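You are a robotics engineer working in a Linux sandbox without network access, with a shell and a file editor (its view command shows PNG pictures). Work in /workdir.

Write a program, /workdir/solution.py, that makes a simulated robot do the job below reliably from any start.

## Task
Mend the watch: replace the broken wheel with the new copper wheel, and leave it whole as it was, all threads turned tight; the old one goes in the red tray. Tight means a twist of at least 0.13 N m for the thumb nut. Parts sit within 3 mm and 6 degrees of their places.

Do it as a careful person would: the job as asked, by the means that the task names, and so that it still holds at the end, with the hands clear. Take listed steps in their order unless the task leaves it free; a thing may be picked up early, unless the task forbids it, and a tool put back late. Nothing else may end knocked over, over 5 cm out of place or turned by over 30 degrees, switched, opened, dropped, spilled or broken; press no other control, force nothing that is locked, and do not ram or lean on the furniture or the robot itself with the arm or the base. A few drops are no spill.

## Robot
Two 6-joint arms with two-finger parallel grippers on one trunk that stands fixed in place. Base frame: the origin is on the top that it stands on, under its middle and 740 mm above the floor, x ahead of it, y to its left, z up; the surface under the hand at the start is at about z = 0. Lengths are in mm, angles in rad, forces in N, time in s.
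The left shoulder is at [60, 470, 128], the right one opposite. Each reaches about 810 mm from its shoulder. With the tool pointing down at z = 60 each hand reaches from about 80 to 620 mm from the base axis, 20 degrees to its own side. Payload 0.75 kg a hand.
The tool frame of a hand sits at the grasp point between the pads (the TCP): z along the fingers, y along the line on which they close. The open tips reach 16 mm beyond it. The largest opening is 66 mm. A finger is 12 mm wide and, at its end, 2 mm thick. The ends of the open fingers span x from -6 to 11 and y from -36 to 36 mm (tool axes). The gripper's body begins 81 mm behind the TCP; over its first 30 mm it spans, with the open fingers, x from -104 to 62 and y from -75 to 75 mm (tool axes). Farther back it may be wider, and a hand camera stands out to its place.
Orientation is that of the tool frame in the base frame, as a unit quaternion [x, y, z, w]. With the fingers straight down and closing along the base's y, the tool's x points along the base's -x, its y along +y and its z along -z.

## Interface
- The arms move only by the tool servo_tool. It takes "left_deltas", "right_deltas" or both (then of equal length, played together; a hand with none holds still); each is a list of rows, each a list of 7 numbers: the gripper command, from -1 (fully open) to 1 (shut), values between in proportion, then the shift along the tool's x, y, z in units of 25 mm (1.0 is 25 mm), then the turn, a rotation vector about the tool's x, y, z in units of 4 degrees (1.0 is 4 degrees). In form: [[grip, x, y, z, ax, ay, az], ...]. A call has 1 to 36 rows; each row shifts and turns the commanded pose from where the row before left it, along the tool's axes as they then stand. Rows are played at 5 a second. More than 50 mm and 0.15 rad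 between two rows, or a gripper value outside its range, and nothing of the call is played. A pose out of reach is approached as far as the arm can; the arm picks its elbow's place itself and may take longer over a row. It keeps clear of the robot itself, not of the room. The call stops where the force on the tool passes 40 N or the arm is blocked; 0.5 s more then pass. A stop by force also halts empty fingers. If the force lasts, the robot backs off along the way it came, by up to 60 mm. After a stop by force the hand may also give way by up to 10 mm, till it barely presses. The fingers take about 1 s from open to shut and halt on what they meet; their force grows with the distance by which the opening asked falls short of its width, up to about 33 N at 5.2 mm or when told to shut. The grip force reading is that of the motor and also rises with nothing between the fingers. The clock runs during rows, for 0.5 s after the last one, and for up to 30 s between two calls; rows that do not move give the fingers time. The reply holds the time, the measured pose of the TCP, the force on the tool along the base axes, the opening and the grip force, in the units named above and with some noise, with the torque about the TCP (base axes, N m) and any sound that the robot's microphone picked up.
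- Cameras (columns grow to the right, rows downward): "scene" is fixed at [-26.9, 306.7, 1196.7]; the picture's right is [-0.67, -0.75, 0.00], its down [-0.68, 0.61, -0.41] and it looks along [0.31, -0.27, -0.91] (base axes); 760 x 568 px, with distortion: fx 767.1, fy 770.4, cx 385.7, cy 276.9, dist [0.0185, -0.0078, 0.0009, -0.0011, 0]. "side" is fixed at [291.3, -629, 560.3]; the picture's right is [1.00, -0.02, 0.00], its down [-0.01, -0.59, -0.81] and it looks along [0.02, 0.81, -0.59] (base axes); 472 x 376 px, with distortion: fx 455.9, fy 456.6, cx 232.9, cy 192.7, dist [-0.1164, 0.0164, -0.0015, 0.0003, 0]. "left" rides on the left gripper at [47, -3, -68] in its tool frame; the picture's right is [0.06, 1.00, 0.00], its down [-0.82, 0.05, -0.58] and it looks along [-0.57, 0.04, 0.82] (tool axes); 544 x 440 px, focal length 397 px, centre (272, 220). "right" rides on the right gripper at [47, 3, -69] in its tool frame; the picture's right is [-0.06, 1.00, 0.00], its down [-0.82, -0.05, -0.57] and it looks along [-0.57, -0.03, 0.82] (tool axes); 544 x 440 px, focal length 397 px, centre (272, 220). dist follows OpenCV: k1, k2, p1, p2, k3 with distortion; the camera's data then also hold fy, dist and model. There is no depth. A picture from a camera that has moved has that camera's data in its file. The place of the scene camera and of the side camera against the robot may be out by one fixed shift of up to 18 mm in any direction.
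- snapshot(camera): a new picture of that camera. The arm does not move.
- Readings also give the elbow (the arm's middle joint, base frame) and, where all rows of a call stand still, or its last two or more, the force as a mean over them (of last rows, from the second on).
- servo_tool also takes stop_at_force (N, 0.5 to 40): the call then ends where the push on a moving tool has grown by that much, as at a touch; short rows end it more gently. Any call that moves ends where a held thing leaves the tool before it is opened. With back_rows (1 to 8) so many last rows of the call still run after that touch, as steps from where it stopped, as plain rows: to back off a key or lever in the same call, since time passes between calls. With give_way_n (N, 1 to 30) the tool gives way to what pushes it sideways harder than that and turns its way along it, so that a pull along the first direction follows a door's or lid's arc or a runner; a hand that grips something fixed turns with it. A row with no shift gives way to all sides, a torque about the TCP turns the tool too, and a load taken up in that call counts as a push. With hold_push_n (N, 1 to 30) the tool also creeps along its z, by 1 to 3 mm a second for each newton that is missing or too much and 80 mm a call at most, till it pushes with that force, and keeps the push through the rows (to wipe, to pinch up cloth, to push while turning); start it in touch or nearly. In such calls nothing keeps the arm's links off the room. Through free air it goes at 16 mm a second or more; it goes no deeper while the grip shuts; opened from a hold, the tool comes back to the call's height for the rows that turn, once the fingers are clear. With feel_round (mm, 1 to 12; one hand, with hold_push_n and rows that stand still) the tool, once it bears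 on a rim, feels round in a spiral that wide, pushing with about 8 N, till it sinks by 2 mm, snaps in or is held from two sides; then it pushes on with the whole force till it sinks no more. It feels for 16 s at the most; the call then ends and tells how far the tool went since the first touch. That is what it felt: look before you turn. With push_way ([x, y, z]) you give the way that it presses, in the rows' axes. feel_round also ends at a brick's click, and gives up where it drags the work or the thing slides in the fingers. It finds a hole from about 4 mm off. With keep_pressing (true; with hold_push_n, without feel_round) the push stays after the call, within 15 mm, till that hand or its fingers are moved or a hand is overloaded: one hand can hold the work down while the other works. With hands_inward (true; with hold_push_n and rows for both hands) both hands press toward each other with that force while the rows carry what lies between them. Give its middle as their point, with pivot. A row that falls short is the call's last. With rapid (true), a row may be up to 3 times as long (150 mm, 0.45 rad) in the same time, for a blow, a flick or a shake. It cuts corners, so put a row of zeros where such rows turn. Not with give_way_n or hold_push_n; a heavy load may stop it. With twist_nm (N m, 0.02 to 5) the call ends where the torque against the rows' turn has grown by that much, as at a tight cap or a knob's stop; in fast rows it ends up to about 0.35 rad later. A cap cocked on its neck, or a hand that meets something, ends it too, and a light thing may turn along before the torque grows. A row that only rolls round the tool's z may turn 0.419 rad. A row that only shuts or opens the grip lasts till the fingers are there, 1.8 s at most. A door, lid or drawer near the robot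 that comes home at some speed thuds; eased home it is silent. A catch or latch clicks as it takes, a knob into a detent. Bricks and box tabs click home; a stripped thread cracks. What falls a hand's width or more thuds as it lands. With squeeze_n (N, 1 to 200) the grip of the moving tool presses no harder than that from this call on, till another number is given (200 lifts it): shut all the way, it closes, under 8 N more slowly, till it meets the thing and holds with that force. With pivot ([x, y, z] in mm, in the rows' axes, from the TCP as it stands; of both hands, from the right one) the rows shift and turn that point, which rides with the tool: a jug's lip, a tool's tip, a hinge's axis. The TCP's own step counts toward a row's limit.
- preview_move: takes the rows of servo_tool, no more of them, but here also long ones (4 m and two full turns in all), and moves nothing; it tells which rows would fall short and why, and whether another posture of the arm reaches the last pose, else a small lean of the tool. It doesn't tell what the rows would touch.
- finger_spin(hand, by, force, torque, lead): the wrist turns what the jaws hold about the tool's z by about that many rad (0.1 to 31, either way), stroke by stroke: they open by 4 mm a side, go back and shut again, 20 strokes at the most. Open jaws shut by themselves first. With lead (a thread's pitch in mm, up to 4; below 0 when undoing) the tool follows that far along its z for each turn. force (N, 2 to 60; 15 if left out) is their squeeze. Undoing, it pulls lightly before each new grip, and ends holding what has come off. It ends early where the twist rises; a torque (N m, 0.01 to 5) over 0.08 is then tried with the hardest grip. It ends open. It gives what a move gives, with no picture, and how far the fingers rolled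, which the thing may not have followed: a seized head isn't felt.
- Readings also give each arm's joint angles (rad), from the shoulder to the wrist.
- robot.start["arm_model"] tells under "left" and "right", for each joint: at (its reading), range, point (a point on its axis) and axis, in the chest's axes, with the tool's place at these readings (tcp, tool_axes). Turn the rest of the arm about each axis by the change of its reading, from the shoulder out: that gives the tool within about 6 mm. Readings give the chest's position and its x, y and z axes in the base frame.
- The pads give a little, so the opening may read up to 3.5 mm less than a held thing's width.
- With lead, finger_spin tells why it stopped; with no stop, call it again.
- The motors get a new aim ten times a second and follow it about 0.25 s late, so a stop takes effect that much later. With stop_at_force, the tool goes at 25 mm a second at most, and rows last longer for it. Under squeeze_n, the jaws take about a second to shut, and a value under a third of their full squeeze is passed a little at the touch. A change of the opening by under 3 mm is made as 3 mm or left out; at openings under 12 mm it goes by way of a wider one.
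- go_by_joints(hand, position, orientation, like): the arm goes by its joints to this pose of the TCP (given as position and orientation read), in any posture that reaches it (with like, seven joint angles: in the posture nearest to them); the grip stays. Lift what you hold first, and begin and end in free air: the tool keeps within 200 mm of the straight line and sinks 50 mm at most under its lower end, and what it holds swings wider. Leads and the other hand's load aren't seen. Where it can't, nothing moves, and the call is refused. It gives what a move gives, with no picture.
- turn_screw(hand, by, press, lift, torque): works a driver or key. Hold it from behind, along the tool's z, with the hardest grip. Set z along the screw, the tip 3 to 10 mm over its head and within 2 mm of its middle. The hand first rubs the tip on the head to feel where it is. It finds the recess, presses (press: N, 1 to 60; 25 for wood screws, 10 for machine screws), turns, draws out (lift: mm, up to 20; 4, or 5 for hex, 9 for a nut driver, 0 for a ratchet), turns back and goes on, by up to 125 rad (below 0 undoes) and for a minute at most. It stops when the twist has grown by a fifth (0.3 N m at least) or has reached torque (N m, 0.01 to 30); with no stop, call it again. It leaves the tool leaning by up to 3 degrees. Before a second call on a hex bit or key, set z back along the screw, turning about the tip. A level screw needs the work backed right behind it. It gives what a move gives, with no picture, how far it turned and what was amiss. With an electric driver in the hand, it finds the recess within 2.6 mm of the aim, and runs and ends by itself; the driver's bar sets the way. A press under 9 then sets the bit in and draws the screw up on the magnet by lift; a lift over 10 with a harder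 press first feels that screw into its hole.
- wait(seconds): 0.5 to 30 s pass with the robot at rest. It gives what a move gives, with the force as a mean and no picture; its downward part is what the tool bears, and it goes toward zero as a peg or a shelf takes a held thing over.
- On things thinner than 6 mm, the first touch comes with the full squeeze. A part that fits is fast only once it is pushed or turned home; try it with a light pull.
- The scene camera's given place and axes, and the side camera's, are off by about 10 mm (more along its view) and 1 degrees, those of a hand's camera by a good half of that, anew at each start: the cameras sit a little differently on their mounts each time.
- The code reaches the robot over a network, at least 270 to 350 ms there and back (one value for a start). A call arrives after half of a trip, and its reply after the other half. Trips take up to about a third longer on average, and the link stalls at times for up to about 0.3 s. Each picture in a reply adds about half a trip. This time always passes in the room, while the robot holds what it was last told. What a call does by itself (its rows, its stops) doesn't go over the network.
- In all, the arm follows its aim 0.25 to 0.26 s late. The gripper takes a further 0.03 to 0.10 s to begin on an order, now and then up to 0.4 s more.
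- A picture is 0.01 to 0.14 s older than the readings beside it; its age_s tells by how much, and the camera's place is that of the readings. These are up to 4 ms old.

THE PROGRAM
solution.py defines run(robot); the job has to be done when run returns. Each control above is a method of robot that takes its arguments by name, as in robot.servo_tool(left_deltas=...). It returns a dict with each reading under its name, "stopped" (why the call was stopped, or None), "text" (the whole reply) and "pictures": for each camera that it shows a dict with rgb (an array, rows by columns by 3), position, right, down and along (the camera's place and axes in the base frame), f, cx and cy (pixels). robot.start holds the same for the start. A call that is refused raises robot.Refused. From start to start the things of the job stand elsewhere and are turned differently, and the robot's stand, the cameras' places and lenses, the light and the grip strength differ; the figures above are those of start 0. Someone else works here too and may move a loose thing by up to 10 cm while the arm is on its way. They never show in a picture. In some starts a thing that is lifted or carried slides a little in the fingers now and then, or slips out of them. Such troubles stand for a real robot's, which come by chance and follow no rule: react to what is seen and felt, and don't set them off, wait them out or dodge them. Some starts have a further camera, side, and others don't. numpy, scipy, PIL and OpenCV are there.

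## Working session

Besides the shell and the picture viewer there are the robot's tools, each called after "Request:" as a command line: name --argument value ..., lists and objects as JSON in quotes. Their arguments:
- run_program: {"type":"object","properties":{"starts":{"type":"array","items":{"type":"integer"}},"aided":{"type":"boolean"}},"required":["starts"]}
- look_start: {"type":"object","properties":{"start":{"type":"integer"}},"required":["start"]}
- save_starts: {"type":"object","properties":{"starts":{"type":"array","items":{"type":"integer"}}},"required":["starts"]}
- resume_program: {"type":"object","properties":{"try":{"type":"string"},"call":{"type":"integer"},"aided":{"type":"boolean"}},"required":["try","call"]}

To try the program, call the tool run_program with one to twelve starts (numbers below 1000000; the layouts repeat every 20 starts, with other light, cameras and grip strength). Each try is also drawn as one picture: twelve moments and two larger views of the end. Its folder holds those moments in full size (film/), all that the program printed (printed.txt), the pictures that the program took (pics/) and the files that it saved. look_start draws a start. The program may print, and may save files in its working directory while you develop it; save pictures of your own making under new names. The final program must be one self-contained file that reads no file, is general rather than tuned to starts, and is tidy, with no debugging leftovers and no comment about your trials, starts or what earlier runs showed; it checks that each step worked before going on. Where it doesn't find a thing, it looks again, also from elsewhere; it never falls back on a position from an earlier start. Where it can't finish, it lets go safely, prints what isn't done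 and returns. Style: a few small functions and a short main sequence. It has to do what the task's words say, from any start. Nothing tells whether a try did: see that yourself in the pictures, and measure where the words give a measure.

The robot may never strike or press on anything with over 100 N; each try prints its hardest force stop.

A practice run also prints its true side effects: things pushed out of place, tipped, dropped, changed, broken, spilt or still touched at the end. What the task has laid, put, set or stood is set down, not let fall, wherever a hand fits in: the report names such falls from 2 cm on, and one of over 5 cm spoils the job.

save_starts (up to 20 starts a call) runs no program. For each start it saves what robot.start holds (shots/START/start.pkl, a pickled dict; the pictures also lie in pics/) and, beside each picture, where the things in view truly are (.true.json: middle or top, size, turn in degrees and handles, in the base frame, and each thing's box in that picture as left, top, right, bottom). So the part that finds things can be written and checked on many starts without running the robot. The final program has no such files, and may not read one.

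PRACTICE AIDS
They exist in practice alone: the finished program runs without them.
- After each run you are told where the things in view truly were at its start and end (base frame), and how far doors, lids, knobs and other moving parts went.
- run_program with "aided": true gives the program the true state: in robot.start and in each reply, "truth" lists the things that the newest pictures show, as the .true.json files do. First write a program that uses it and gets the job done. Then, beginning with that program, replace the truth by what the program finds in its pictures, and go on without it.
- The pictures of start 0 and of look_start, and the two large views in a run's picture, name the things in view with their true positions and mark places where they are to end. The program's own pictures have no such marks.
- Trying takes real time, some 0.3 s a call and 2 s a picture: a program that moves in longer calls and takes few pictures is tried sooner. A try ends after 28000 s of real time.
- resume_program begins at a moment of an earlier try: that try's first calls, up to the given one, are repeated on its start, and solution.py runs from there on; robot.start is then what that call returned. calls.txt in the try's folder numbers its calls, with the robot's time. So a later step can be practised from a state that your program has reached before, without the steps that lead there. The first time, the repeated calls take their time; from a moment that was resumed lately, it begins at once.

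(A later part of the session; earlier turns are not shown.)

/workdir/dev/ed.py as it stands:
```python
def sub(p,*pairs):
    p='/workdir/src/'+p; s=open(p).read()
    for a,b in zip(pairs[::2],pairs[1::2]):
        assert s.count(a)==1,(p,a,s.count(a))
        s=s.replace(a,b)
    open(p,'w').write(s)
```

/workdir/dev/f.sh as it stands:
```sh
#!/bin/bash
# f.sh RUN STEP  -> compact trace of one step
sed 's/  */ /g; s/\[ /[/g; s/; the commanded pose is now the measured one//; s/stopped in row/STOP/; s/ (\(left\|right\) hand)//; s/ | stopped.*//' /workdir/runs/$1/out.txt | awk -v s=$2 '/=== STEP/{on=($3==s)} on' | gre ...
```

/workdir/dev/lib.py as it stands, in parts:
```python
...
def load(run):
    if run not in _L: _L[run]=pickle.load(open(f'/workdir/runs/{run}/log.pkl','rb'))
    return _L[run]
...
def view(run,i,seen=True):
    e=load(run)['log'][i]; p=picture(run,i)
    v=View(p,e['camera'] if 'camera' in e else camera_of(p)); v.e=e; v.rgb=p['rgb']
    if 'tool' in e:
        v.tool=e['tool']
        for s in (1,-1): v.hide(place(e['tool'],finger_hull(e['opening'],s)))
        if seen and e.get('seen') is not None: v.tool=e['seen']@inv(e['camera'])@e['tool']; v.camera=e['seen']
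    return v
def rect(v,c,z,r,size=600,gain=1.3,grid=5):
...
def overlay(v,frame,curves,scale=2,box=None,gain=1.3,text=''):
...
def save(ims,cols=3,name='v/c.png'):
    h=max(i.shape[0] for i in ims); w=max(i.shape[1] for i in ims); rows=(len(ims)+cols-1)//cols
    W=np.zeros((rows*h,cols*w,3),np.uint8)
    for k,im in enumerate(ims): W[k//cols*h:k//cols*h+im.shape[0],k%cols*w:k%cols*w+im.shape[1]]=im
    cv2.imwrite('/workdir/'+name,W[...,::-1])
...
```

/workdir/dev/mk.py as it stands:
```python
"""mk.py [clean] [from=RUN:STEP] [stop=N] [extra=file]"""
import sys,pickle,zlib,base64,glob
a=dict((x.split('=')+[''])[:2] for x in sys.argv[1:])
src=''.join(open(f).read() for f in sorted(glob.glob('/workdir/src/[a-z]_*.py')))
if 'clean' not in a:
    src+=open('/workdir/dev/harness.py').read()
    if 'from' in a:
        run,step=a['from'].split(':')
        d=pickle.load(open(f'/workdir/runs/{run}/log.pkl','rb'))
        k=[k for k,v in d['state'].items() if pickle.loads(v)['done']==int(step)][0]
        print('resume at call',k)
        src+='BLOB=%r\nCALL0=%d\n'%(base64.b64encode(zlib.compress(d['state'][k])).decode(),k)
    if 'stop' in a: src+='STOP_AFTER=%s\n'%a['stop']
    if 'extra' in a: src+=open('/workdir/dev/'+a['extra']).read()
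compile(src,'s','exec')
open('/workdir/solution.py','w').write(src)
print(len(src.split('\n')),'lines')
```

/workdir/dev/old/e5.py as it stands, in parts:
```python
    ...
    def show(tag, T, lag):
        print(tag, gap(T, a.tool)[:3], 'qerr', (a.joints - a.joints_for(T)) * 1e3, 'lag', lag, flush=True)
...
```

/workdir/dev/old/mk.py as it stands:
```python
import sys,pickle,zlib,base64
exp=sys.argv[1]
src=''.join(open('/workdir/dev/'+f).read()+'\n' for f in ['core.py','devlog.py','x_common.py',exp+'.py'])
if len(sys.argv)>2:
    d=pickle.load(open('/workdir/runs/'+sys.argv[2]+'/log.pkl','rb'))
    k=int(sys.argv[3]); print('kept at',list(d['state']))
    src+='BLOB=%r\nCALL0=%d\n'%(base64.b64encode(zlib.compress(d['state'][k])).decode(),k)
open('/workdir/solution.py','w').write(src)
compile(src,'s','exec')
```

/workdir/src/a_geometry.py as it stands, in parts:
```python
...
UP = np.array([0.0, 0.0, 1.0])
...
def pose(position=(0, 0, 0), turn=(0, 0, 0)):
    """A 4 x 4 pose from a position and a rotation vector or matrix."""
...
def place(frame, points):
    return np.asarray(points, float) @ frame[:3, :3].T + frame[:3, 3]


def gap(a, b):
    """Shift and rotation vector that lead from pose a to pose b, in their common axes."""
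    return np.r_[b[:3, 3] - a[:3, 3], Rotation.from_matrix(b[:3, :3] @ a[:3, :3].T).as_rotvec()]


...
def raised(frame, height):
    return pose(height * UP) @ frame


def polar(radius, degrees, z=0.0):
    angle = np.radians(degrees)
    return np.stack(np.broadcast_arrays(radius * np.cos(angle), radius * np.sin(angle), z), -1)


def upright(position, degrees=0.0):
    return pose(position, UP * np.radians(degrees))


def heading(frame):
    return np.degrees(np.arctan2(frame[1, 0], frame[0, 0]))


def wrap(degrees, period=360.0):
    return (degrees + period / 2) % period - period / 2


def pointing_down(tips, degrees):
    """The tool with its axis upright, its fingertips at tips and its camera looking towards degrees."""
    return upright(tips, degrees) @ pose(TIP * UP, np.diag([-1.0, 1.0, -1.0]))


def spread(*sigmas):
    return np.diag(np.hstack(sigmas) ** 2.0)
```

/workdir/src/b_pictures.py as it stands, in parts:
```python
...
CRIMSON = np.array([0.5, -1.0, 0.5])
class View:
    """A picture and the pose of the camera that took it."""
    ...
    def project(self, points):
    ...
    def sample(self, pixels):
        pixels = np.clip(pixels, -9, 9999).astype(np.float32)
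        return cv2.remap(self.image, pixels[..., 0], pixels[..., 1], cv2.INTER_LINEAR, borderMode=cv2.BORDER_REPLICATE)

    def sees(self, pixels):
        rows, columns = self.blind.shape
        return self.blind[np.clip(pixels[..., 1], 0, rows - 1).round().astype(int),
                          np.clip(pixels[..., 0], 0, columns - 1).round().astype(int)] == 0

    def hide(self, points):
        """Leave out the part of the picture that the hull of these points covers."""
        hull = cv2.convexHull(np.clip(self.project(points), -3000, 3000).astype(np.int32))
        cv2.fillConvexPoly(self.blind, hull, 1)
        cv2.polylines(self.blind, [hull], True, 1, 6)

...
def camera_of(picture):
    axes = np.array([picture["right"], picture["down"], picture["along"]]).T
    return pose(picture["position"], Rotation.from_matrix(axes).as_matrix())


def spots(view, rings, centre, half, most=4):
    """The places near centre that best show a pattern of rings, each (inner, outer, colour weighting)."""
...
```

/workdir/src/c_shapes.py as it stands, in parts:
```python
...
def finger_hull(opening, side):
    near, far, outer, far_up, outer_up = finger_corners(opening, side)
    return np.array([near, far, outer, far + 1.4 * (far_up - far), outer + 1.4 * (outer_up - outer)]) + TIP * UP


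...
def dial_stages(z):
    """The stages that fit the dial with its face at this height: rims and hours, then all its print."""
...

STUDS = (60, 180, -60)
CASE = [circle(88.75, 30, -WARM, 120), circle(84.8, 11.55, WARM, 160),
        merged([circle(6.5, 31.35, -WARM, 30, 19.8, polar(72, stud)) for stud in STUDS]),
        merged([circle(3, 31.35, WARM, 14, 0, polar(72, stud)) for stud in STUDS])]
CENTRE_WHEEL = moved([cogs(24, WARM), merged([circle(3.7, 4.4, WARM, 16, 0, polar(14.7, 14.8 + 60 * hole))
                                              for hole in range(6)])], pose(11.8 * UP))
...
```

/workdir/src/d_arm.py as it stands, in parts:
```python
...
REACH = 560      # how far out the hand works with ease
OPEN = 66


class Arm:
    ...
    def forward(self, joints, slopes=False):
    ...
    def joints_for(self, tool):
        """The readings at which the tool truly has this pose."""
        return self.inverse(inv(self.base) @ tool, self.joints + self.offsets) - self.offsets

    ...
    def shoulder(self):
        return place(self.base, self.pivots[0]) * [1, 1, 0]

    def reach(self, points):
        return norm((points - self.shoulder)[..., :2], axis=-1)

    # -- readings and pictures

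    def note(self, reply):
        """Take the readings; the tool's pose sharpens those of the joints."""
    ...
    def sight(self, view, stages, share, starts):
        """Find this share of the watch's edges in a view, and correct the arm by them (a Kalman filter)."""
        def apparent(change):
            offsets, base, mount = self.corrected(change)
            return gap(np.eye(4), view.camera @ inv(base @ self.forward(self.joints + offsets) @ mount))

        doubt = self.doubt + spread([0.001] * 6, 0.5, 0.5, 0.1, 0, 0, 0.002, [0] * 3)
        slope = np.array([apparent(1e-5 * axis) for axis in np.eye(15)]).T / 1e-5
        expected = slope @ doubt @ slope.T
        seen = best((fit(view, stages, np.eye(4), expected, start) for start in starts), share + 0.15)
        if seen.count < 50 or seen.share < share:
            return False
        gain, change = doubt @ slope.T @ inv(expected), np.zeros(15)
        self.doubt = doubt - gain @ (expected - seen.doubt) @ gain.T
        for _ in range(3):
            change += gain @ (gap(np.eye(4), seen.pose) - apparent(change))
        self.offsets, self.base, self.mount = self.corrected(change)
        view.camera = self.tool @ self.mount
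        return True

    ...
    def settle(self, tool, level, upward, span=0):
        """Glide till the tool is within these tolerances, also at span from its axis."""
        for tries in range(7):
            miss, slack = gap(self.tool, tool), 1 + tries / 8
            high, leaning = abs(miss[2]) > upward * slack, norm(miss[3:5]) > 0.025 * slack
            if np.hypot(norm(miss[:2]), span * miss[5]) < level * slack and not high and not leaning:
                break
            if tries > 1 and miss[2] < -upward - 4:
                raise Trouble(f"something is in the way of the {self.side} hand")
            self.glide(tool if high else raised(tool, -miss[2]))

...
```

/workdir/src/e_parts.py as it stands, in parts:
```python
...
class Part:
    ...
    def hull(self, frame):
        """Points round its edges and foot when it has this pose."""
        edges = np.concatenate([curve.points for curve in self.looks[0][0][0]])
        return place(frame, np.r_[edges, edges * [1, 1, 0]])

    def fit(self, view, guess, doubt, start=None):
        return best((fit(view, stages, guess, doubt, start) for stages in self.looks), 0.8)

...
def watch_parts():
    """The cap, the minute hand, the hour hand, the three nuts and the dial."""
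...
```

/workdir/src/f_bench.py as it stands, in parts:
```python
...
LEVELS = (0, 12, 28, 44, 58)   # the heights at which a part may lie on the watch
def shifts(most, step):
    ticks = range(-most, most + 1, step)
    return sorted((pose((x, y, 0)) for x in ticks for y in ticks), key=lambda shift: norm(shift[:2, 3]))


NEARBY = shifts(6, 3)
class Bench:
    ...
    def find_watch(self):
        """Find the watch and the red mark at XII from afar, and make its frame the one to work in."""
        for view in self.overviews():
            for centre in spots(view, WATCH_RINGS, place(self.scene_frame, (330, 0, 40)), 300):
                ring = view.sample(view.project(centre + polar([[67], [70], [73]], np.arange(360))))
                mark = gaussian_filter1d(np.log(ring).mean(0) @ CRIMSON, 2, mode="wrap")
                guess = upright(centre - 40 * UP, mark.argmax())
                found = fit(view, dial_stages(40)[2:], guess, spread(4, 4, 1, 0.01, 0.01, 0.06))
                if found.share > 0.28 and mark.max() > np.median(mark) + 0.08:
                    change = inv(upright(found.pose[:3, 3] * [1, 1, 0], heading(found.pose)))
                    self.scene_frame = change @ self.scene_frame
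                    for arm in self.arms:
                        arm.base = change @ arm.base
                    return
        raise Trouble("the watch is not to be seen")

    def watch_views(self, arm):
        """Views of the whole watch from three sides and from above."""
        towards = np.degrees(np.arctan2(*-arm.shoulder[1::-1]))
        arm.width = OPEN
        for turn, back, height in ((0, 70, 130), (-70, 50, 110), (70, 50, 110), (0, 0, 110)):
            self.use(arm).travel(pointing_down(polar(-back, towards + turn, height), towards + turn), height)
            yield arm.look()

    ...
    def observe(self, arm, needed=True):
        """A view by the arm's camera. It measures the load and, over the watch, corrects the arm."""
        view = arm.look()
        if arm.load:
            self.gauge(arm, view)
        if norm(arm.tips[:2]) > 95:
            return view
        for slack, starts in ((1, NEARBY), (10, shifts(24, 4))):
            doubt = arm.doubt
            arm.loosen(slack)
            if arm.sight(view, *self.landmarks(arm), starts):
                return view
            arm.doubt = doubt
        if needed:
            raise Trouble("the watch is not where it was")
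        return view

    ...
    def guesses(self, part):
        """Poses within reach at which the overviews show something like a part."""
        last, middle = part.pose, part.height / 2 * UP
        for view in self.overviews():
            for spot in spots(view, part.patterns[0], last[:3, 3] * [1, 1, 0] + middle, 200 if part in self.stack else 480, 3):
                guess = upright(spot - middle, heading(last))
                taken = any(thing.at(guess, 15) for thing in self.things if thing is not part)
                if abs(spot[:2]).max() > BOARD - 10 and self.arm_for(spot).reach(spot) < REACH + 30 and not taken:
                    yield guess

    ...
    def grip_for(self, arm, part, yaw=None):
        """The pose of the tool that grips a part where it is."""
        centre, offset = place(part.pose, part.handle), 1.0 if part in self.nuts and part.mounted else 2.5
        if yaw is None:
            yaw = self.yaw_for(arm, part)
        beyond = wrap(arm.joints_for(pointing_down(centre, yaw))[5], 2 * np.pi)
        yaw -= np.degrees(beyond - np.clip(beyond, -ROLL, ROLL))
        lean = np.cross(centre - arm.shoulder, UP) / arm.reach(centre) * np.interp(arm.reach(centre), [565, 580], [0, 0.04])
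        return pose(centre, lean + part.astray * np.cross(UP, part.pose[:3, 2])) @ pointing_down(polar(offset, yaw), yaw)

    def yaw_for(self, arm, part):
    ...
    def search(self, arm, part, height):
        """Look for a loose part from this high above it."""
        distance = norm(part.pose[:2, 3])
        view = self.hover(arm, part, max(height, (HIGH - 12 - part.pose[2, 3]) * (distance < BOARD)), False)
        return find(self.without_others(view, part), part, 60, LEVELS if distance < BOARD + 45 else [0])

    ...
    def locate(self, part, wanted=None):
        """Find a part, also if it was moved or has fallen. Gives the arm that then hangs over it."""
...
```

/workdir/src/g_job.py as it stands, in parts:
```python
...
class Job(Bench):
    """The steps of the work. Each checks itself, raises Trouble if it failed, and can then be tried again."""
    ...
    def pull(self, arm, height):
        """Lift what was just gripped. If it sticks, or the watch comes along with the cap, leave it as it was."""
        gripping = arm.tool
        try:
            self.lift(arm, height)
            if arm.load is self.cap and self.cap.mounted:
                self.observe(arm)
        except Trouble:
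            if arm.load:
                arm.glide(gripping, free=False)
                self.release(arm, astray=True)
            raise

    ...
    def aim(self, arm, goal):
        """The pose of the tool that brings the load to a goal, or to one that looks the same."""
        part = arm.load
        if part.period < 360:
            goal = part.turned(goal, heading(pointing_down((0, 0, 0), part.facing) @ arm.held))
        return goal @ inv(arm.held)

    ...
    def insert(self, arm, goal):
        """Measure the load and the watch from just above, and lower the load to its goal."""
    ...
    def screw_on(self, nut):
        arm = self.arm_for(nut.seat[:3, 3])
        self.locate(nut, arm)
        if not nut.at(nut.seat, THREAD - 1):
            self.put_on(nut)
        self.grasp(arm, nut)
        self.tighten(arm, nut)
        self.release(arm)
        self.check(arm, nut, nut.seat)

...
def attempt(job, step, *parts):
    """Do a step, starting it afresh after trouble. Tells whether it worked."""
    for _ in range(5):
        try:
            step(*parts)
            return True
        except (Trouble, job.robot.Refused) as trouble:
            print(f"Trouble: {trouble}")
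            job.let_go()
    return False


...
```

```bash
cd /workdir; cat > dev/t33.py <<'EOF'
import re,glob,sys,collections
for f in sorted(glob.glob('/workdir/runs/02[0124]_*/out.txt')):
    s=int(f.split('start')[1].split('/')[0]); far=s%20 in (4,6,16,17,18,19,2,8); step=''; on=False; out=[]
    for l in open(f):
        t=l.strip()
        if t.startswith('=== STEP'): step=t.split()[2]
        if t.startswith('> insert'): on=True; n=0; low=''; side=t.split()[2][0]; zs=[]
        elif on:
            if 'glide<settle' in t or 'glide<line_up' in t: n+=1; zs.append(float(re.search(r'\[(.*?)\]',t)[1].split()[2]))
            if t.startswith('= lower'): low+=t.split()[2][0]
            if t.startswith('> release') or 'TROUBLE' in t:
                on=False; out.append('%s%s:%d%s%s'%(step,side,n,low,'!' if 'TROUBLE' in t else '')+('(z%.0f)'%min(zs) if step=='13' and zs and far else ''))
    if out: print(f.split('/')[-2][:3],s,s%20,'FAR' if far else '   ',' '.join(out))
EOF
python3 dev/t33.py
```

```text
020 0 0     5r:4T
020 1 1     5r:1T
020 13 13     5r:4T
020 2 2 FAR 5r:12T
020 4 4 FAR 5r:80FT
020 6 6 FAR 5l:160FFFT
020 7 7     5r:8T
020 9 9     5r:5T
021 0 0     9l:13T 10l:14T 11l:8T 12l:6T 13r:4T 14l:7T 15l:1T 16l:21FFFF! 16l:32FFFF! 16l:5F!
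021 1 1     9l:6T 10l:6T 11l:2T 12r:10T 13r:6T 14r:2T 15r:6T 16r:1F! 16r:0!
021 10 10     9l:7T 10l:2T 11l:1T 12l:5T 13r:3T 14l:3T 15l:5T 16l:4F! 16l:0!
021 4 4 FAR 9l:1T 10l:9T 11l:10T 12l:14T 13r:28FFT(z56) 14l:5T 15l:8T 16l:3F! 16l:0! 16l:0!
022 102 2 FAR 9l:10T 10l:9T 11l:8T 12l:1T 13r:8T(z57)
022 103 3     9l:5T 10l:10T 11l:6T 12r:10T 13r:4T 14r:11T 15r:17FT 16r:3T
022 105 5     9l:2T 10l:9T 11l:3T 12l:5T 13l:4T 14l:3T 15l:4FT 16l:4T
022 106 6 FAR 9l:5T 10l:2T 11l:7T 12l:10T 13l:61F!(z54) 13l:11T(z47) 14l:7T 15l:5T 16l:1T
022 108 8 FAR 9l:2T 10l:5T 11l:3T 12l:6T 13r:2T(z54) 14l:2T 15l:38FFFF! 15l:19T 16l:2T
022 109 9     9l:5T 10l:8T 11l:5T 12r:6T 13r:3T 14r:2T 15r:10T 16r:3T
022 112 12     9l:7T 10l:1T 11l:7T 12l:5T 13r:5T 14l:3T 15l:11T 16l:7T
022 114 14     9l:3T 10l:15T 11l:6T 12l:2T 13r:10T 14l:5T 15l:5T 16l:2T
022 117 17 FAR 9l:6T 10l:13T 11l:4T 12l:6T 13r:4T(z56) 14l:3T 15l:8T 16l:11T
022 118 18 FAR 9l:7T 10l:5T 11l:4T
024 300 0     9l:1T 10l:6T 11l:11T 12l:8T 13r:2T 14l:5T 15l:14T 16l:3T
024 301 1     9l:4T 10l:8T 11l:4T 12r:3T 13r:5T 14r:12T 15r:3T 16r:3T
024 302 2 FAR 9l:5T 10l:0! 10l:16T 11l:6T 12l:4T 13r:7T(z55) 14l:3T 15l:1T 16l:4! 16l:12T
024 304 4 FAR 9l:14T 10l:7T 11l:4T 12l:3T 13r:61F!(z54) 13r:8T(z60) 14l:4T 15l:6T 16l:5T
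024 306 6 FAR 9l:4T 10l:0! 10l:16T 11l:3T 12l:3T 13l:4!(z52) 13l:2!(z66) 13l:5!(z51) 13l:6!(z56) 13l:12!(z54)
024 309 9     9l:22FT 10l:5T 11l:5T 12r:4T 13r:2T 14r:6T 15r:18FT 16r:5T
024 310 10     9l:2T 10l:6T 11l:4T 12l:6T 13r:9T 14l:10T 15l:3T 16l:3T
024 313 13     9l:4T 10l:8T 11l:3T 12l:6T 13r:8T 14l:10T 15l:7T 16l:9T
024 315 15     9l:8T 10l:11T 11l:16T 12l:7T 13r:6T 14l:7T 15l:4T 16l:8T
024 316 16 FAR 9l:16T 10l:0! 10l:0! 10l:0! 10l:0! 10l:0!
024 318 18 FAR 9l:2T 10l:13T 11l:9T 12l:7T 13r:8T(z55) 14l:10FT 15l:5T 16l:3T
024 319 19 FAR 9l:9T 10l:9T 11l:10T 12l:8T 13r:26T(z54) 13r:13T(z55) 14l:2T 15l:2T 16l:3T
```

```bash
cd /workdir; cat > dev/t34.py <<'EOF'
exec(open('/workdir/dev/lib.py').read())
ims=[]
for run,i in [('024_start316',441),('024_start309',372),('024_start310',345)]:
    v=view(run,i); ims.append(overlay(v,np.eye(4),CENTRE_WHEEL+CASE,1,text=run))
save(ims,3)
EOF
python3 dev/t34.py
```

```text
(no output)
```

View /workdir/v/c.png

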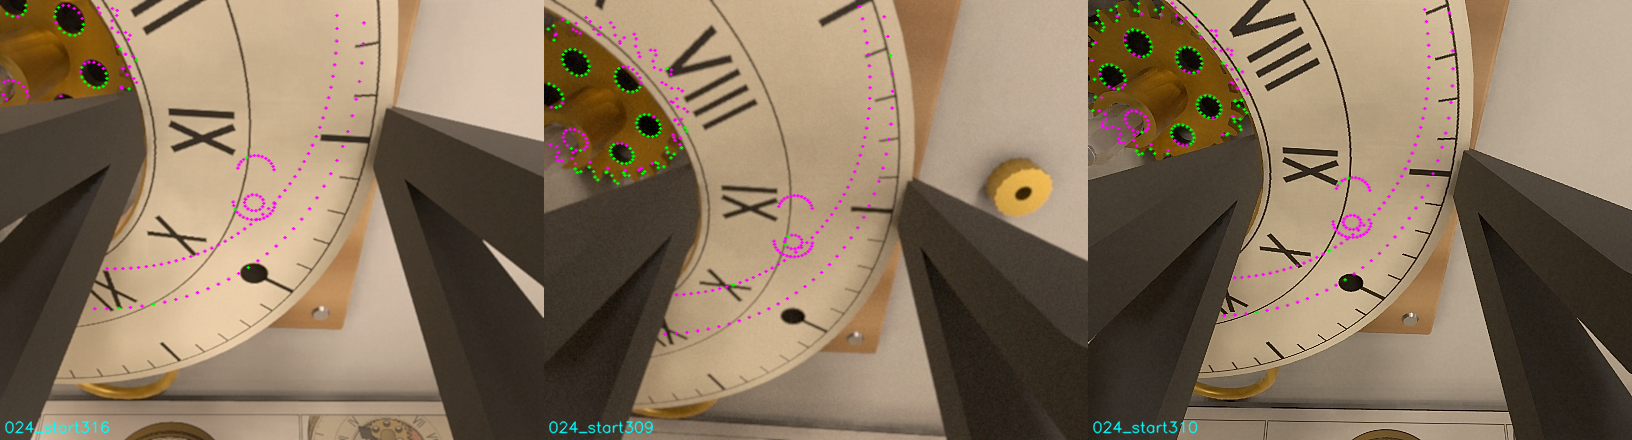

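```bash
cd /workdir; grep -h -B7 "TROUBLE the .* arm was stopped" runs/023_*/out.txt | sed 's/  */ /g; s/\[ /[/g' | cut -c1-120 | head -48; echo; cat runs/02[24]_*/out.txt | grep "glide<settle" | sed 's/.*F \[\(.*\)\] Tz.*/\1/' | awk '{gsub(/\./,"",$3); c[int($3)]++} END{for(k in c) print k, c[k]}' | sort -n | tr '\n' ';'; echo; grep -h -A2 "= gauge True.*-62\.[0-9] " runs/02[24]_*/out.txt | grep "sight True" | sed 's/.*moved//' | sed 's/  */ /g' | tr '\n' ';'
```

```text
 #272 l t519 glide<settle [55.1 87.9 25.8] y58 l0.6 c [3. -2. -1.] F [-4. 4. 17.] Tz 0.0 o 33.1 
 #273 l t522 glide<settle [55. 88. 25.7] y58 l0.7 c [3. -2. -4.] F [-12. 16. 15.] Tz 0.01 o 33.1 
 #274 l t526 glide<settle [55.2 87.8 25.6] y58 l0.9 c [3. -2. -6.] F [-6. 8. 20.] Tz -0.05 o 32.8 
 #275 l t529 glide<settle [55.2 87.7 25.7] y58 l0.9 c [3. -2. -8.] F [-14. 16. 18.] Tz -0.03 o 33.1 
 #276 l t532 glide<settle [55.5 87.5 25.6] y58 l1.0 c [2. -2. -10.] F [-11. 15. 22.] Tz -0.08 o 32.5 
 #277 l t536 glide<settle [55.7 87.5 25.6] y58 l1.1 c [2. -2. -12.] F [-10. 11. 24.] Tz -0.09 o 32.2 
 #278 l t538 glide<settle [54.7 88. 25.8] y58 l0.9 c [3. -3. -14.] F [-2. 3. 1.] Tz -0.02 o 34.5 stops so far: 1, the ha
 !! TROUBLE the left arm was stopped: stopped in row 9 (left hand): the force on the tool passed its limit at 40 N (the 
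--
 #292 l t568 glide<settle [52.4 83.1 26.5] y58 l1.2 c [6. 3. 1.] F [-4. 2. 6.] Tz -0.06 o 34.2 stops so far: 1, the hard
 #293 l t572 glide<settle [52.9 82.8 26.3] y58 l1.1 c [6. 4. -8.] F [-6. 5. 18.] Tz -0.06 o 33.1 stops so far: 1, the ha
 #294 l t575 glide<settle [52.9 82.9 26.2] y58 l1.0 c [6. 5. -10.] F [-8. 9. 18.] Tz -0.06 o 33.1 stops so far: 1, the h
 #295 l t578 glide<settle [52.9 82.8 26.2] y58 l1.0 c [6. 6. -13.] F [-3. 3. 22.] Tz -0.05 o 33.1 stops so far: 1, the h
 #296 l t581 glide<settle [53. 82.8 26.2] y58 l1.0 c [6. 7. -15.] F [-5. 4. 22.] Tz -0.05 o 32.8 stops so far: 1, the ha
 #297 l t584 glide<settle [53.1 82.8 26.2] y58 l1.1 c [7. 7. -17.] F [-5. 3. 24.] Tz 0.0 o 32.8 stops so far: 1, the har
 #298 l t587 glide<settle [52.4 83. 26.4] y58 l1.1 c [7. 8. -20.] F [-2. 3. 2.] Tz -0.04 o 34.2 stops so far: 2, the har
 !! TROUBLE the left arm was stopped: stopped in row 11 (left hand): the force on the tool passed its limit at 40 N (the
--
 #382 r t857 glide<settle [36.6 -63.8 57.7] y-60 l0.6 c [1. 2. 12.] F [2. 3. -0.] Tz 0.02 o 32.9 
 #383 r t860 glide<settle [35.7 -63.6 46.3] y-60 l0.7 c [2. 3. 13.] F [1. 2. -2.] Tz 0.04 o 32.9 
 #384 r t863 glide<settle [36.1 -62.6 49.9] y-60 l0.3 c [1. 2. 10.] F [3. 4. -0.] Tz 0.05 o 32.9 
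 #385 r t864 set_fingers<grasp [36.1 -62.4 49.9] y-60 l0.2 c [1. 2. 10.] F [2. 4. 1.] Tz 0.03 o 19.7 
 > unscrew right thumb nut
 #386 r t866 roll<regrip [35.9 -63.1 50. ] y-117 l0.4 c [2. 3. 10.] F [2. 2. -0.] Tz -0.01 o 33.5 
 #387 r t870 roll<stroke [24.1 -54.8 50.9] y-13 l0.7 c [13. -6. 10.] F [-3. -4. -0.] Tz -0.01 o 0.0 stopped in row 7 (ri
 !! TROUBLE the right arm was stopped: stopped in row 7 (right hand): the held thing left the tool; the commanded pose i
--
 #63 l t120 glide<settle [-17.8 21.7 29.7] y136 l2.0 c [-3. 5. -6.] F [3. -5. 10.] Tz -0.1 o 29.6 
 #64 l t124 glide<settle [-17.9 21.7 29.7] y137 l2.0 c [-4. 7. -8.] F [4. -8. 14.] Tz -0.11 o 29.6 
 #65 l t127 glide<settle [-17.8 21.7 29.5] y137 l1.9 c [-5. 8. -10.] F [5. -7. 13.] Tz -0.16 o 29.6 
 #66 l t131 glide<settle [-17.9 21.7 29.5] y137 l2.1 c [-6. 10. -13.] F [10. -15. 17.] Tz -0.2 o 29.6 
 #67 l t134 glide<settle [-17.8 21.8 29.5] y137 l2.1 c [-7. 11. -15.] F [5. -7. 16.] Tz -0.19 o 29.6 
 #68 l t138 glide<settle [-17.4 20.1 26.9] y137 l2.8 c [-8. 14. -29.] F [-0. -2. 27.] Tz -0.13 o 29.6 
 #69 l t141 glide<settle [-17.7 18.8 25.7] y137 l3.1 c [-8. 17. -30.] F [3. -4. 1.] Tz -0.02 o 30.0 stops so far: 1, the
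 !! TROUBLE the left arm was stopped: stopped in row 13 (left hand): the force on the tool passed its limit at 40 N (the
--
 #76 l t157 go<travel [-15.2 22.3 71.1] y138 l3.3 c [3. -1. 8.] F [-3. 4. -0.] Tz 0.0 o 30.0 stops so far: 1, the hardes
 #77 PIC left observe<hover<search
 sight True fits 1 best 0.91/149 moved [0.1 -0.1 -0. ] [0. 0. 0.]
 find cap True fits 20 best 0.57/46 [-17.5 22.8 11. ] h-0.0 l0.3 TRUE [-16. 22. 18.] h-46 tilt100
 > grasp left cap
 #78 l t162 glide<settle [-23.1 31.8 39.1] y139 l0.6 c [-1. 1. -20.] F [-9. 13. 32.] Tz 0.12 o 30.0 stops so far: 1, the
 #79 l t165 glide<settle [-22.9 31.1 39.4] y139 l0.7 c [-1. 0. -21.] F [4. -6. 2.] Tz 0.02 o 30.0 stops so far: 2, the h
 !! TROUBLE the left arm was stopped: stopped in row 8 (left hand): the force on the tool passed its limit at 40 N (the 
--
 #262 l t563 glide<lift [135.4 0.3 6. ] y1 l1.1 c [-8. -5. 4.] F [-0. 4. -0.] Tz -0.01 o 18.6 
 #263 l t566 glide<lift [135.5 0.3 6.3] y1 l1.3 c [-8. -5. 9.] F [16. -13. 3.] Tz 0.03 o 18.6 
 !! TROUBLE the thumb nut does not come free

-5 1;-4 46;-3 198;-2 593;-1 708;0 633;1 260;2 87;3 7;4 3;6 1;7 1;8 1;10 1;11 2;13 1;
 [0.2 0.6 0.5] [ 0. -0. -0.]; [ 1. -0.2 -0.2] [ 0. 0. -0.]; [-0.9 1. 0.4] [ 0. -0.1 0.7]; [ 0.8 -0.2 -0.6] [0.1 0. 0.1]; [-0.8 -0.1 0.2] [-0.1 -0.1 -0.3]; [0.5 0. 0.2] [-0. -0. -0.4]; [-0.7 -0. 0.3] [-0.1 -0. -0.1]; [-1. -0.3 -0.1] [ 0. 0. -0.1]; [ 0.5 0.4 -0.2] [ 0. 0. -0.2]; [ 0.6 -0. -0.3] [ 0. 0. -0.1]; [ 1.1 0.6 -0.1] [-0.1 0. 0.2]; [ 0.5 -0.7 -0.3] [ 0. 0. -0.1]; [-0.5 0.2 0.4] [ 0. -0. 0.]; [0.1 0.8 0.4] [ 0. -0. -0.4]; [ 0.5 -0.4 -0.1] [ 0. -0. -0.1]; [ 0.5 0.2 -0.1] [ 0. -0. -0.1]; [0.5 0.9 0.1] [-0. -0. 0.1]; [ 0.9 -0.4 -0.3] [ 0. 0. -0.1]; [-0.3 1.2 -0.1] [-0. 0. 0.2]; [-1.9 0.7 0.7] [ 0. -0.1 -0.4]; [ 1.2 -0.6 -0.4] [ 0. 0. -0.1]; [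 0.4 0.4 -0.4] [ 0.1 0. -0.1]; [1. 1.9 1.6] [ 0.2 -0.1 -0. ]; [-0.8 1. 0.2] [ 0. -0. 0.2]; [ 0.8 -0.2 -0.6] [0.1 0. 0. ]; [0.2 0.6 0.5] [ 0. -0. 0.1]; [ 0.3 0.5 -0.4] [ 0.1 0. -0.1]; [-0.3 -0.5 -0.2] [ 0. -0. 0.3]; [ 1.2 0.1 -0.3] [-0.1 0. 0.2]; [-0.3 0.8 0.7] [ 0. -0. -0.2]; [ 0.4 -0.2 -0.1] [ 0. 0. -0.1]; [-0.8 -0.2 0.2] [-0.1 -0.1 -0. ]; [ 0.9 -0. -0.9] [ 0.1 0. -0.1]; [ 0.1 0.6 -0.2] [ 0. -0. -0.1]; [0.1 0.6 0.4] [ 0. -0. -0.1]; [-0. -0.4 -0.4] [0.1 0. 0. ]; [1.2 2. 0.3] [ 0. -0. -0.1]; [ 0.3 -0.4 -0.4] [ 0.1 0. -0. ]; [-0.1 0.4 0.7] [ 0.1 -0. -0.5]; [ 0.6 -0.1 -0.4] [ 0. 0. -0.]; [-0.2 0.1 0.3] [ 0. -0.1 -0.1]; [0.4 0.2 0.2] [ 0. -0. 0.1]; [-0.2 -0.1 -0.2] [0. 0. 0.1]; [-0.4 0.7 0.2] [ 0. -0. 0.]; [ 0.8 0.7 -1.4] [-0.1 0. -0.4]; [ 0.6 -0.2 -0.3] [ 0. 0. -0.2]; [0.2 0.2 1.2] [ 0.1 -0.1 0.1]; [ 0.1 0. -1. ] [-0.1 0.1 -0.1];
```

```bash
cd /workdir; dev/f.sh 024_start302 8 150 | grep -v "go<travel\|go<use\|go<rise\|glide<\|sight\|gauge\|set_fing\|release<" | head -50; for s in 300 319; do grep -B3 -A6 "find thumb nut False" runs/024_start$s/out.txt | grep "find\|locate" | sed 's/  */ /g' | cut -c1-140; grep -A40 "find thumb nut False" runs/024_start$s/out.txt | grep "find.*True" | head -2| sed 's/  */ /g' | cut -c1-140; done
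```

```text
=== STEP 8 discard broken wheel at call 254 cpu 13
> discard broken wheel
 > locate red tray
 find red tray True fits 13 best 0.96/193 [73. -175.2 -2.4] h30.4 l1.8 TRUE [70. -177. 0.] h30 tilt0
 > take broken wheel right
 > locate broken wheel right
 find broken wheel True fits 2 best 0.78/93 [-11.2 42.2 11.5] h5.9 l0.1 TRUE [-11. 43. 12.5] h24 tilt0
 > grasp left broken wheel
 > set_down left [-152. 44. 0.]
 > release left
 > take broken wheel right
 > locate broken wheel right
 find broken wheel True fits 2 best 0.77/92 [-153. 42.9 0.2] h81.6 l0.0 TRUE [-152. 44. 0.5] h99 tilt0
 find broken wheel False fits 14 best 0.21/12 [-153. 42.9 0.2] h81.6 l0.0 TRUE [-211. 98. 0.5] h88 tilt0
 find broken wheel False fits 14 best 0.23/10 [-152.3 43.2 -0. ] h80.7 l0.0 TRUE [-211. 98. 0.5] h88 tilt0
 find broken wheel True fits 8 best 0.72/86 [-209.7 97.6 -1. ] h88.0 l0.1 TRUE [-211. 98. 0.5] h88 tilt0
 find broken wheel True fits 2 best 0.76/89 [-210.2 97.8 -0.4] h88.0 l0.2 TRUE [-211. 98. 0.5] h88 tilt0
 > grasp left broken wheel
 !! TROUBLE the broken wheel lies out of the right arm's reach
> let_go
 > set_down left [-152. 44. 0.]
 > release left
> discard broken wheel
 > locate red tray
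 find red tray True fits 13 best 0.99/198 [72.8 -175.3 -2.5] h-149.7 l1.8 TRUE [70. -177. 0.] h30 tilt0
 > take broken wheel right
 > locate broken wheel right
 find broken wheel True fits 2 best 0.74/89 [-152.1 41.6 0.4] h88.3 l0.1 TRUE [-152. 42. 0.5] h88 tilt0
 find broken wheel True fits 2 best 0.79/93 [-152.3 41.6 0.5] h88.3 l0.2 TRUE [-152. 42. 0.5] h88 tilt0
 > grasp right broken wheel
 > locate red tray right
 find red tray True fits 13 best 0.98/101 [72.9 -177.7 -3.2] h-149.5 l2.2 TRUE [70. -177. 0.] h30 tilt0
 > set_down right [72.9 -177.7 0.8]
 > release right
 find red tray True fits 25 best 0.97/195 [75. -173.7 -2.3] h-149.7 l1.6 TRUE [72. -175. 0.] h30 tilt0
 find broken wheel True fits 2 best 0.68/81 [75.8 -175.8 4.9] h88.0 l0.0 TRUE [75. -177. 4.5] h88 tilt0
 find thumb nut True fits 1 best 1.00/100 [101.6 147.6 0.6] h-119.1 l0.3 TRUE [102. 148. 0.] h76 tilt0
 find thumb nut False fits 4 best 0.31/18 [101.6 147.6 0.6] h-119.1 l0.3 TRUE [165. 160. 0.] h67 tilt0
 find thumb nut False fits 4 best 0.38/24 [100. 147.6 0. ] h-119.1 l0.0 TRUE [165. 160. 0.] h67 tilt0
 #394 PIC scene overviews<guesses<locate
 find thumb nut True fits 1 best 0.96/96 [164.8 159.8 1. ] h-119.1 l0.1 TRUE [165. 160. 0.] h67 tilt0
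 find thumb nut True fits 1 best 0.95/95 [165.1 159.8 2. ] h-119.1 l0.3 TRUE [165. 160. 0.] h67 tilt0
 find thumb nut True fits 1 best 1.00/100 [-115.3 187.5 0.6] h-121.1 l0.1 TRUE [-114. 188. 0.] h77 tilt0
 find thumb nut False fits 2 best 0.00/0 [-115.3 187.5 0.6] h-121.1 l0.1 TRUE [-110. 256. 0.] h140 tilt0
 find thumb nut False fits 2 best 0.00/0 [-116.2 187. 0. ] h-121.1 l0.0 TRUE [-110. 256. 0.] h140 tilt0
 #383 PIC scene overviews<guesses<locate
 find thumb nut True fits 1 best 0.99/99 [-112.4 254.8 0. ] h-121.1 l0.1 TRUE [-110. 256. 0.] h140 tilt0
 find thumb nut True fits 1 best 0.98/98 [-113. 255.1 0.6] h-121.1 l0.5 TRUE [-110. 256. 0.] h140 tilt0
```

```bash
cd /workdir; cp -r src dev/old/src_024; python3 - <<'EOF'
import sys; sys.path.insert(0,'/workdir/dev')
from ed import sub
sub('d_arm.py',
'''            if tries > 1 and miss[2] < -upward - 4:
''','''            if tries > 1 and high and self.reply[self.side + "_contact_force"][2] > 10:
''',
'''seen.count < 50 or seen.share < share''','''seen.count < 30 or seen.share < share''',
'''    def reach(self, points):
        return norm((points - self.shoulder)[..., :2], axis=-1)
''','''    def reach(self, points):
        return norm((points - self.shoulder)[..., :2], axis=-1)

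    def bearing(self, point):
        return np.degrees(np.arctan2(*(point - self.shoulder)[1::-1]))
''')
sub('c_shapes.py',
'''STUDS = (60, 180, -60)''','''def red_mark(view, centre, otherwise=None):
    """The heading of the red mark at XII on a dial whose face has this centre."""
    ring = view.sample(view.project(centre + polar([[67], [70], [73]], np.arange(360))))
    red = gaussian_filter1d(np.log(ring).mean(0) @ CRIMSON, 2, mode="wrap")
    return red.argmax() if red.max() > np.median(red) + 0.08 else otherwise


STUDS = (60, 180, -60)''')
sub('f_bench.py',
'''                ring = view.sample(view.project(centre + polar([[67], [70], [73]], np.arange(360))))
                mark = gaussian_filter1d(np.log(ring).mean(0) @ CRIMSON, 2, mode="wrap")
                guess = upright(centre - 40 * UP, mark.argmax())
                found = fit(view, dial_stages(40)[2:], guess, spread(4, 4, 1, 0.01, 0.01, 0.06))
                if found.share > 0.28 and mark.max() > np.median(mark) + 0.08:
''','''                mark = red_mark(view, centre)
                guess = upright(centre - 40 * UP, mark or 0)
                found = fit(view, dial_stages(40)[2:], guess, spread(4, 4, 1, 0.01, 0.01, 0.06))
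                if found.share > 0.28 and mark is not None:
''',
'''        towards = np.degrees(np.arctan2(*-arm.shoulder[1::-1]))
''','''        towards = arm.bearing(np.zeros(3))
''',
'''        """A view by the arm's camera. It measures the load and, over the watch, corrects the arm."""''',
'''        """A view by the arm's camera. It measures the load and, over the watch, corrects the arm.

        If the watch is needed and is not where it was, it is looked for farther off.
        """''',
'''        for slack, starts in ((1, NEARBY), (10, shifts(24, 4))):''','''        for slack, starts in ((1, NEARBY), (10, shifts(24, 4)))[:1 + needed]:''',
'''                guess = upright(spot - middle, heading(last))
''','''                guess = upright(spot - middle, red_mark(view, spot, heading(last)) if part is self.dial else heading(last))
''',
'''        """The pose of the tool that grips a part where it is."""
''','''        """The pose of the tool that grips a part where it is.

        Far out, the tool leans to spare the arm's reach; so it does on a nut that is to go far out.
        """
''',
'''        lean = np.cross(centre - arm.shoulder, UP) / arm.reach(centre) * np.interp(arm.reach(centre), [565, 580], [0, 0.04])
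        return pose(centre, lean + part.astray * np.cross(UP, part.pose[:3, 2])) @ pointing_down(polar(offset, yaw), yaw)
''','''        lean = polar(np.interp(arm.reach(centre), [565, 580], [0, 0.04]), arm.bearing(centre))
        if part in self.nuts and not part.mounted and arm.reach(part.seat[:3, 3]) > FAR:
            lean = polar(0.11, yaw)
        return pose(centre, np.cross(lean - part.astray * part.pose[:3, 2], UP)) @ pointing_down(polar(offset, yaw), yaw)
''',
'''        """Look for a loose part from this high above it."""
        distance = norm(part.pose[:2, 3])
''','''        """Look for a loose part from this high above it. From so near, a turn of the dial would not show."""
        distance, half = norm(part.pose[:2, 3]), 20 if part is self.dial and not part.astray else 60
''',
'''part, 60, LEVELS if distance''','''part, half, LEVELS if distance''')
sub('d_arm.py','''OPEN = 66
''','''FAR = 565        # from here on the arm is too straight for fine moves
OPEN = 66
''')
sub('f_bench.py','[565, 580], [0, 0.04]','[FAR, FAR + 15], [0, 0.04]')
sub('g_job.py',
'''            self.observe(arm)
            over = arm.line_up''','''            self.observe(arm, needed=part is not self.dial)
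            over = arm.line_up''',
'''        self.locate(nut, arm)
        if not nut.at''','''        if arm.reach(nut.seat[:3, 3]) > FAR:
            nut.facing = arm.bearing(nut.seat[:3, 3])
        self.locate(nut, arm)
        if not nut.at''',
'''    for _ in range(5):
        try:''','''    for _ in range(8):
        try:''')
EOF
cat > dev/t35.py <<'EOF'
exec(open('/workdir/dev/lib.py').read())
# red mark on the parked dial in scene views
for f in sorted(glob.glob('/workdir/runs/02[234]_*/log.pkl')):
    run=f.split('/')[-2]; L=pickle.load(open(f,'rb'))['log']
    for i,e in enumerate(L):
        if e['name']=='snapshot' and e['kw']['camera']=='scene':
            d=[t for t in e['r'].get('truth',[]) if t['name']=='dial ring' and t['centre'][2]<6]
            if d:
                p=dict(e['r']['pictures']['scene']); p['rgb']=cv2.imdecode(np.frombuffer(p['rgb'],np.uint8),1); v=View(p,camera_of(p))
                P=watch_parts()[-1]; s=spots(v,P.patterns[0],np.array(d[0]['centre'],float),200,3)
                print(run,i,d[0]['centre'],d[0]['yaw']+90,[(x[:2].round().tolist(),red_mark(v,x)) for x in s])
EOF
python3 dev/t35.py | cut -c1-200 | head -20
```

```text
023_start200 451 [319.0, 275.0, 4.0] 1.0 [([158.0, 343.0], None), ([358.0, 439.0], None), ([210.0, 234.0], None)]
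023_start201 563 [319.0, 175.0, 4.0] -2.0 [([324.0, 167.0], np.int64(354)), ([168.0, 9.0], None)]
023_start201 593 [319.0, 175.0, 4.0] -2.0 [([324.0, 167.0], np.int64(354)), ([168.0, 9.0], None), ([384.0, -20.0], None)]
023_start202 423 [370.0, 226.0, 4.0] 0.0 [([253.0, 169.0], None), ([396.0, 361.0], None)]
023_start203 474 [317.0, 174.0, 4.0] 0.0 [([309.0, 190.0], np.int64(356)), ([367.0, 3.0], None)]
023_start203 487 [317.0, 174.0, 4.0] 0.0 [([309.0, 190.0], np.int64(356)), ([367.0, 3.0], None)]
023_start206 425 [366.0, 275.0, 4.0] -2.0 [([195.0, 330.0], None), ([392.0, 460.0], None), ([241.0, 260.0], None)]
023_start213 419 [322.0, 276.0, 4.0] -1.0 [([450.0, 346.0], np.int64(225)), ([231.0, 307.0], None), ([499.0, 138.0], None)]
023_start216 386 [369.0, 275.0, 4.0] 0.0 [([187.0, 330.0], None), ([374.0, 455.0], None), ([276.0, 195.0], None)]
024_start302 291 [370.0, 226.0, 4.0] -2.0 [([365.0, 221.0], np.int64(357)), ([425.0, 31.0], None), ([292.0, 153.0], None)]
```

```bash
cd /workdir; cat > dev/t36.py <<'EOF'
exec(open('/workdir/dev/lib.py').read())
ims=[]
for run,i,c in [('023_start200',451,(319,275)),('023_start202',423,(370,226)),('023_start206',425,(366,275)),('023_start213',419,(322,276)),('023_start216',386,(369,275)),('024_start302',291,(370,226))]:
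    v=view(run,i); ims.append(rect(v,c,8,200,400,grid=0))
save(ims,3)
EOF
python3 dev/t36.py
```

```text
(no output)
```

View /workdir/v/c.png

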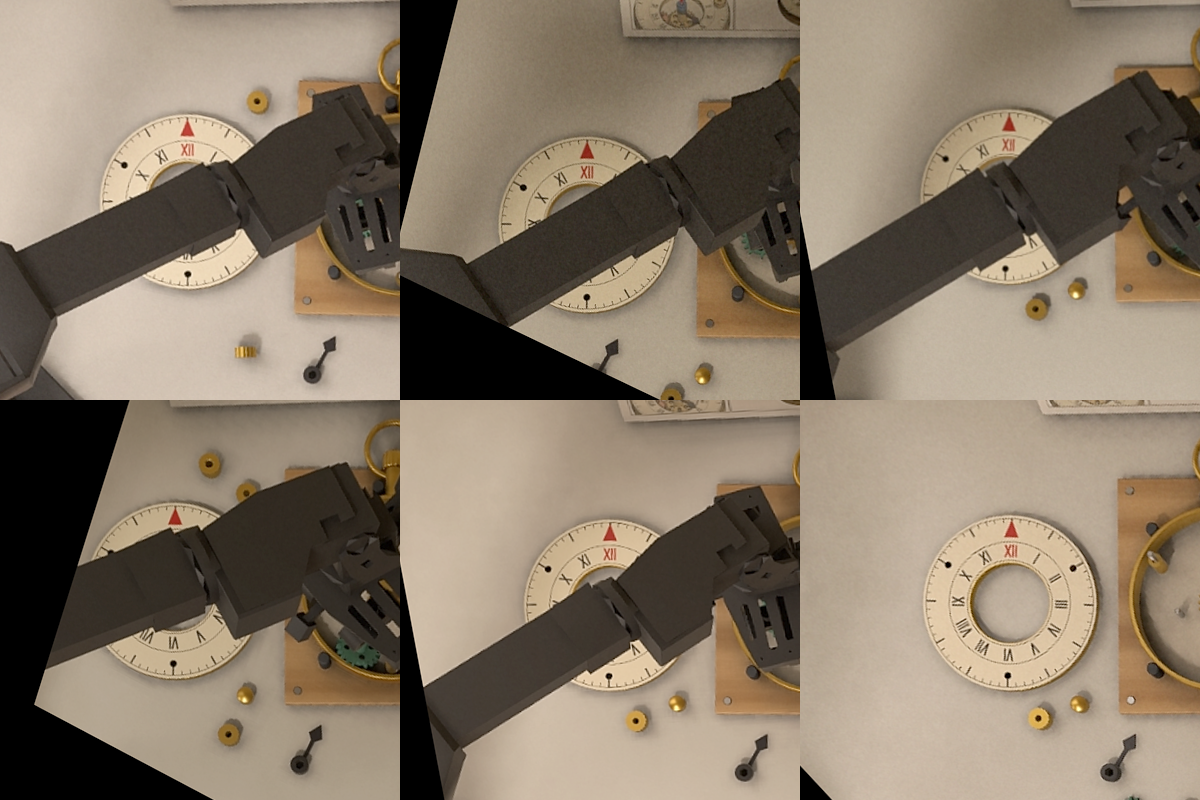

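```bash
cd /workdir; cat > dev/t37.py <<'EOF'
exec(open('/workdir/dev/lib.py').read())
class R: pass
for run in ('024_start304','024_start306','024_start316','024_start319','024_start318'):
    d=load(run); r=R(); r.start=d['start']; job=Job(r)
    st=pickle.loads(max(d['state'].items())[1])
    for a,(s,_) in zip(job.arms,st['arms']): a.__dict__.update(s)
    nut=job.nuts[2]
    for arm in job.arms:
        out=[]
        for new in (0,1):
            nut.facing=arm.bearing(nut.seat[:3,3]) if new else -60
            nut.pose=upright(arm.shoulder+[250,0,0]); FAR=565 if new else 999
            arm.held=inv(job.grip_for(arm,nut))@nut.pose; arm.load=nut
            tool=raised(job.aim(arm,raised(nut.seat,6)),13)
            v=View(d['start']['pictures'][arm.side],tool@arm.mount)
            for s in (1,-1): v.hide(place(tool,finger_hull(19.5,s)))
            v.hide(nut.hull(tool@arm.held))
            n=sum(v.sees(v.project(c.points)).sum() for c in dial_stages(40)[-1][0])
            j=arm.joints_for(tool); miss=gap(arm.base@arm.forward(j+arm.offsets),tool)[:3]
            out.append('seen %d elbow %.2f roll %.2f miss %.1f'%(n,j[2],wrap(j[5],2*np.pi),norm(miss)))
        print(run,arm.side,'reach %.0f'%arm.reach(nut.seat[:3,3]),' | '.join(out))
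EOF
python3 dev/t37.py
```

```text
024_start304 left reach 590 seen 146 elbow 0.40 roll -0.09 miss 8.7 | seen 161 elbow 0.69 roll 0.03 miss 0.0
024_start304 right reach 587 seen 81 elbow 0.40 roll -1.94 miss 2.1 | seen 136 elbow 0.73 roll 0.03 miss 0.0
024_start306 left reach 583 seen 140 elbow 0.40 roll -0.24 miss 2.0 | seen 136 elbow 0.77 roll -0.12 miss 0.0
024_start306 right reach 587 seen 123 elbow 0.41 roll -1.96 miss 2.0 | seen 165 elbow 0.74 roll 0.00 miss 0.0
024_start316 left reach 579 seen 66 elbow 0.46 roll -0.06 miss 0.0 | seen 65 elbow 0.81 roll 0.03 miss 0.0
024_start316 right reach 578 seen 131 elbow 0.57 roll -1.99 miss 0.0 | seen 166 elbow 0.84 roll -0.01 miss 0.0
024_start319 left reach 588 seen 146 elbow 0.39 roll -0.08 miss 6.2 | seen 140 elbow 0.71 roll 0.05 miss 0.0
024_start319 right reach 575 seen 109 elbow 0.60 roll -1.92 miss 0.0 | seen 161 elbow 0.85 roll 0.07 miss 0.0
024_start318 left reach 587 seen 164 elbow 0.39 roll -0.08 miss 5.1 | seen 153 elbow 0.72 roll 0.03 miss 0.0
024_start318 right reach 577 seen 149 elbow 0.58 roll -2.04 miss 0.0 | seen 194 elbow 0.84 roll -0.05 miss 0.0
```

```bash
cd /workdir; python3 dev/mk.py; python3 - <<'EOF'
import ast
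src=open('/workdir/solution.py').read().split('# ================= development only')[0]
t=ast.parse(src)
names={n.id for n in ast.walk(t) if isinstance(n,ast.Name) and isinstance(n.ctx,ast.Load)}|{n.attr for n in ast.walk(t) if isinstance(n,ast.Attribute) and isinstance(n.ctx,ast.Load)}
defs=[n.name for n in ast.walk(t) if isinstance(n,(ast.FunctionDef,ast.ClassDef))]+[x.id for n in t.body if isinstance(n,ast.Assign) for x in n.targets if isinstance(x,ast.Name)]+[a.asname or a.name for n in t.body if isinstance(n,(ast.Import,ast.ImportFrom)) for a in n.names]
print('unused',[d for d in defs if d not in names])
import builtins
stores={n.id for n in ast.walk(t) if isinstance(n,ast.Name) and isinstance(n.ctx,ast.Store)}|{a.arg for n in ast.walk(t) if isinstance(n,ast.arguments) for a in n.args+n.kwonlyargs+[x for x in (n.vararg,n.kwarg) if x]}|set(defs)|set(dir(builtins))
print('undefined',{n.id for n in ast.walk(t) if isinstance(n,ast.Name)}-stores)
print('long',[(i+1,len(l)) for i,l in enumerate(src.split('\n')) if len(l)>125])
EOF
```

```text
1454 lines
unused ['run', '__init__', '__init__', '__init__']
undefined {'trouble'}
long [(425, 126), (884, 127), (1195, 126)]
```

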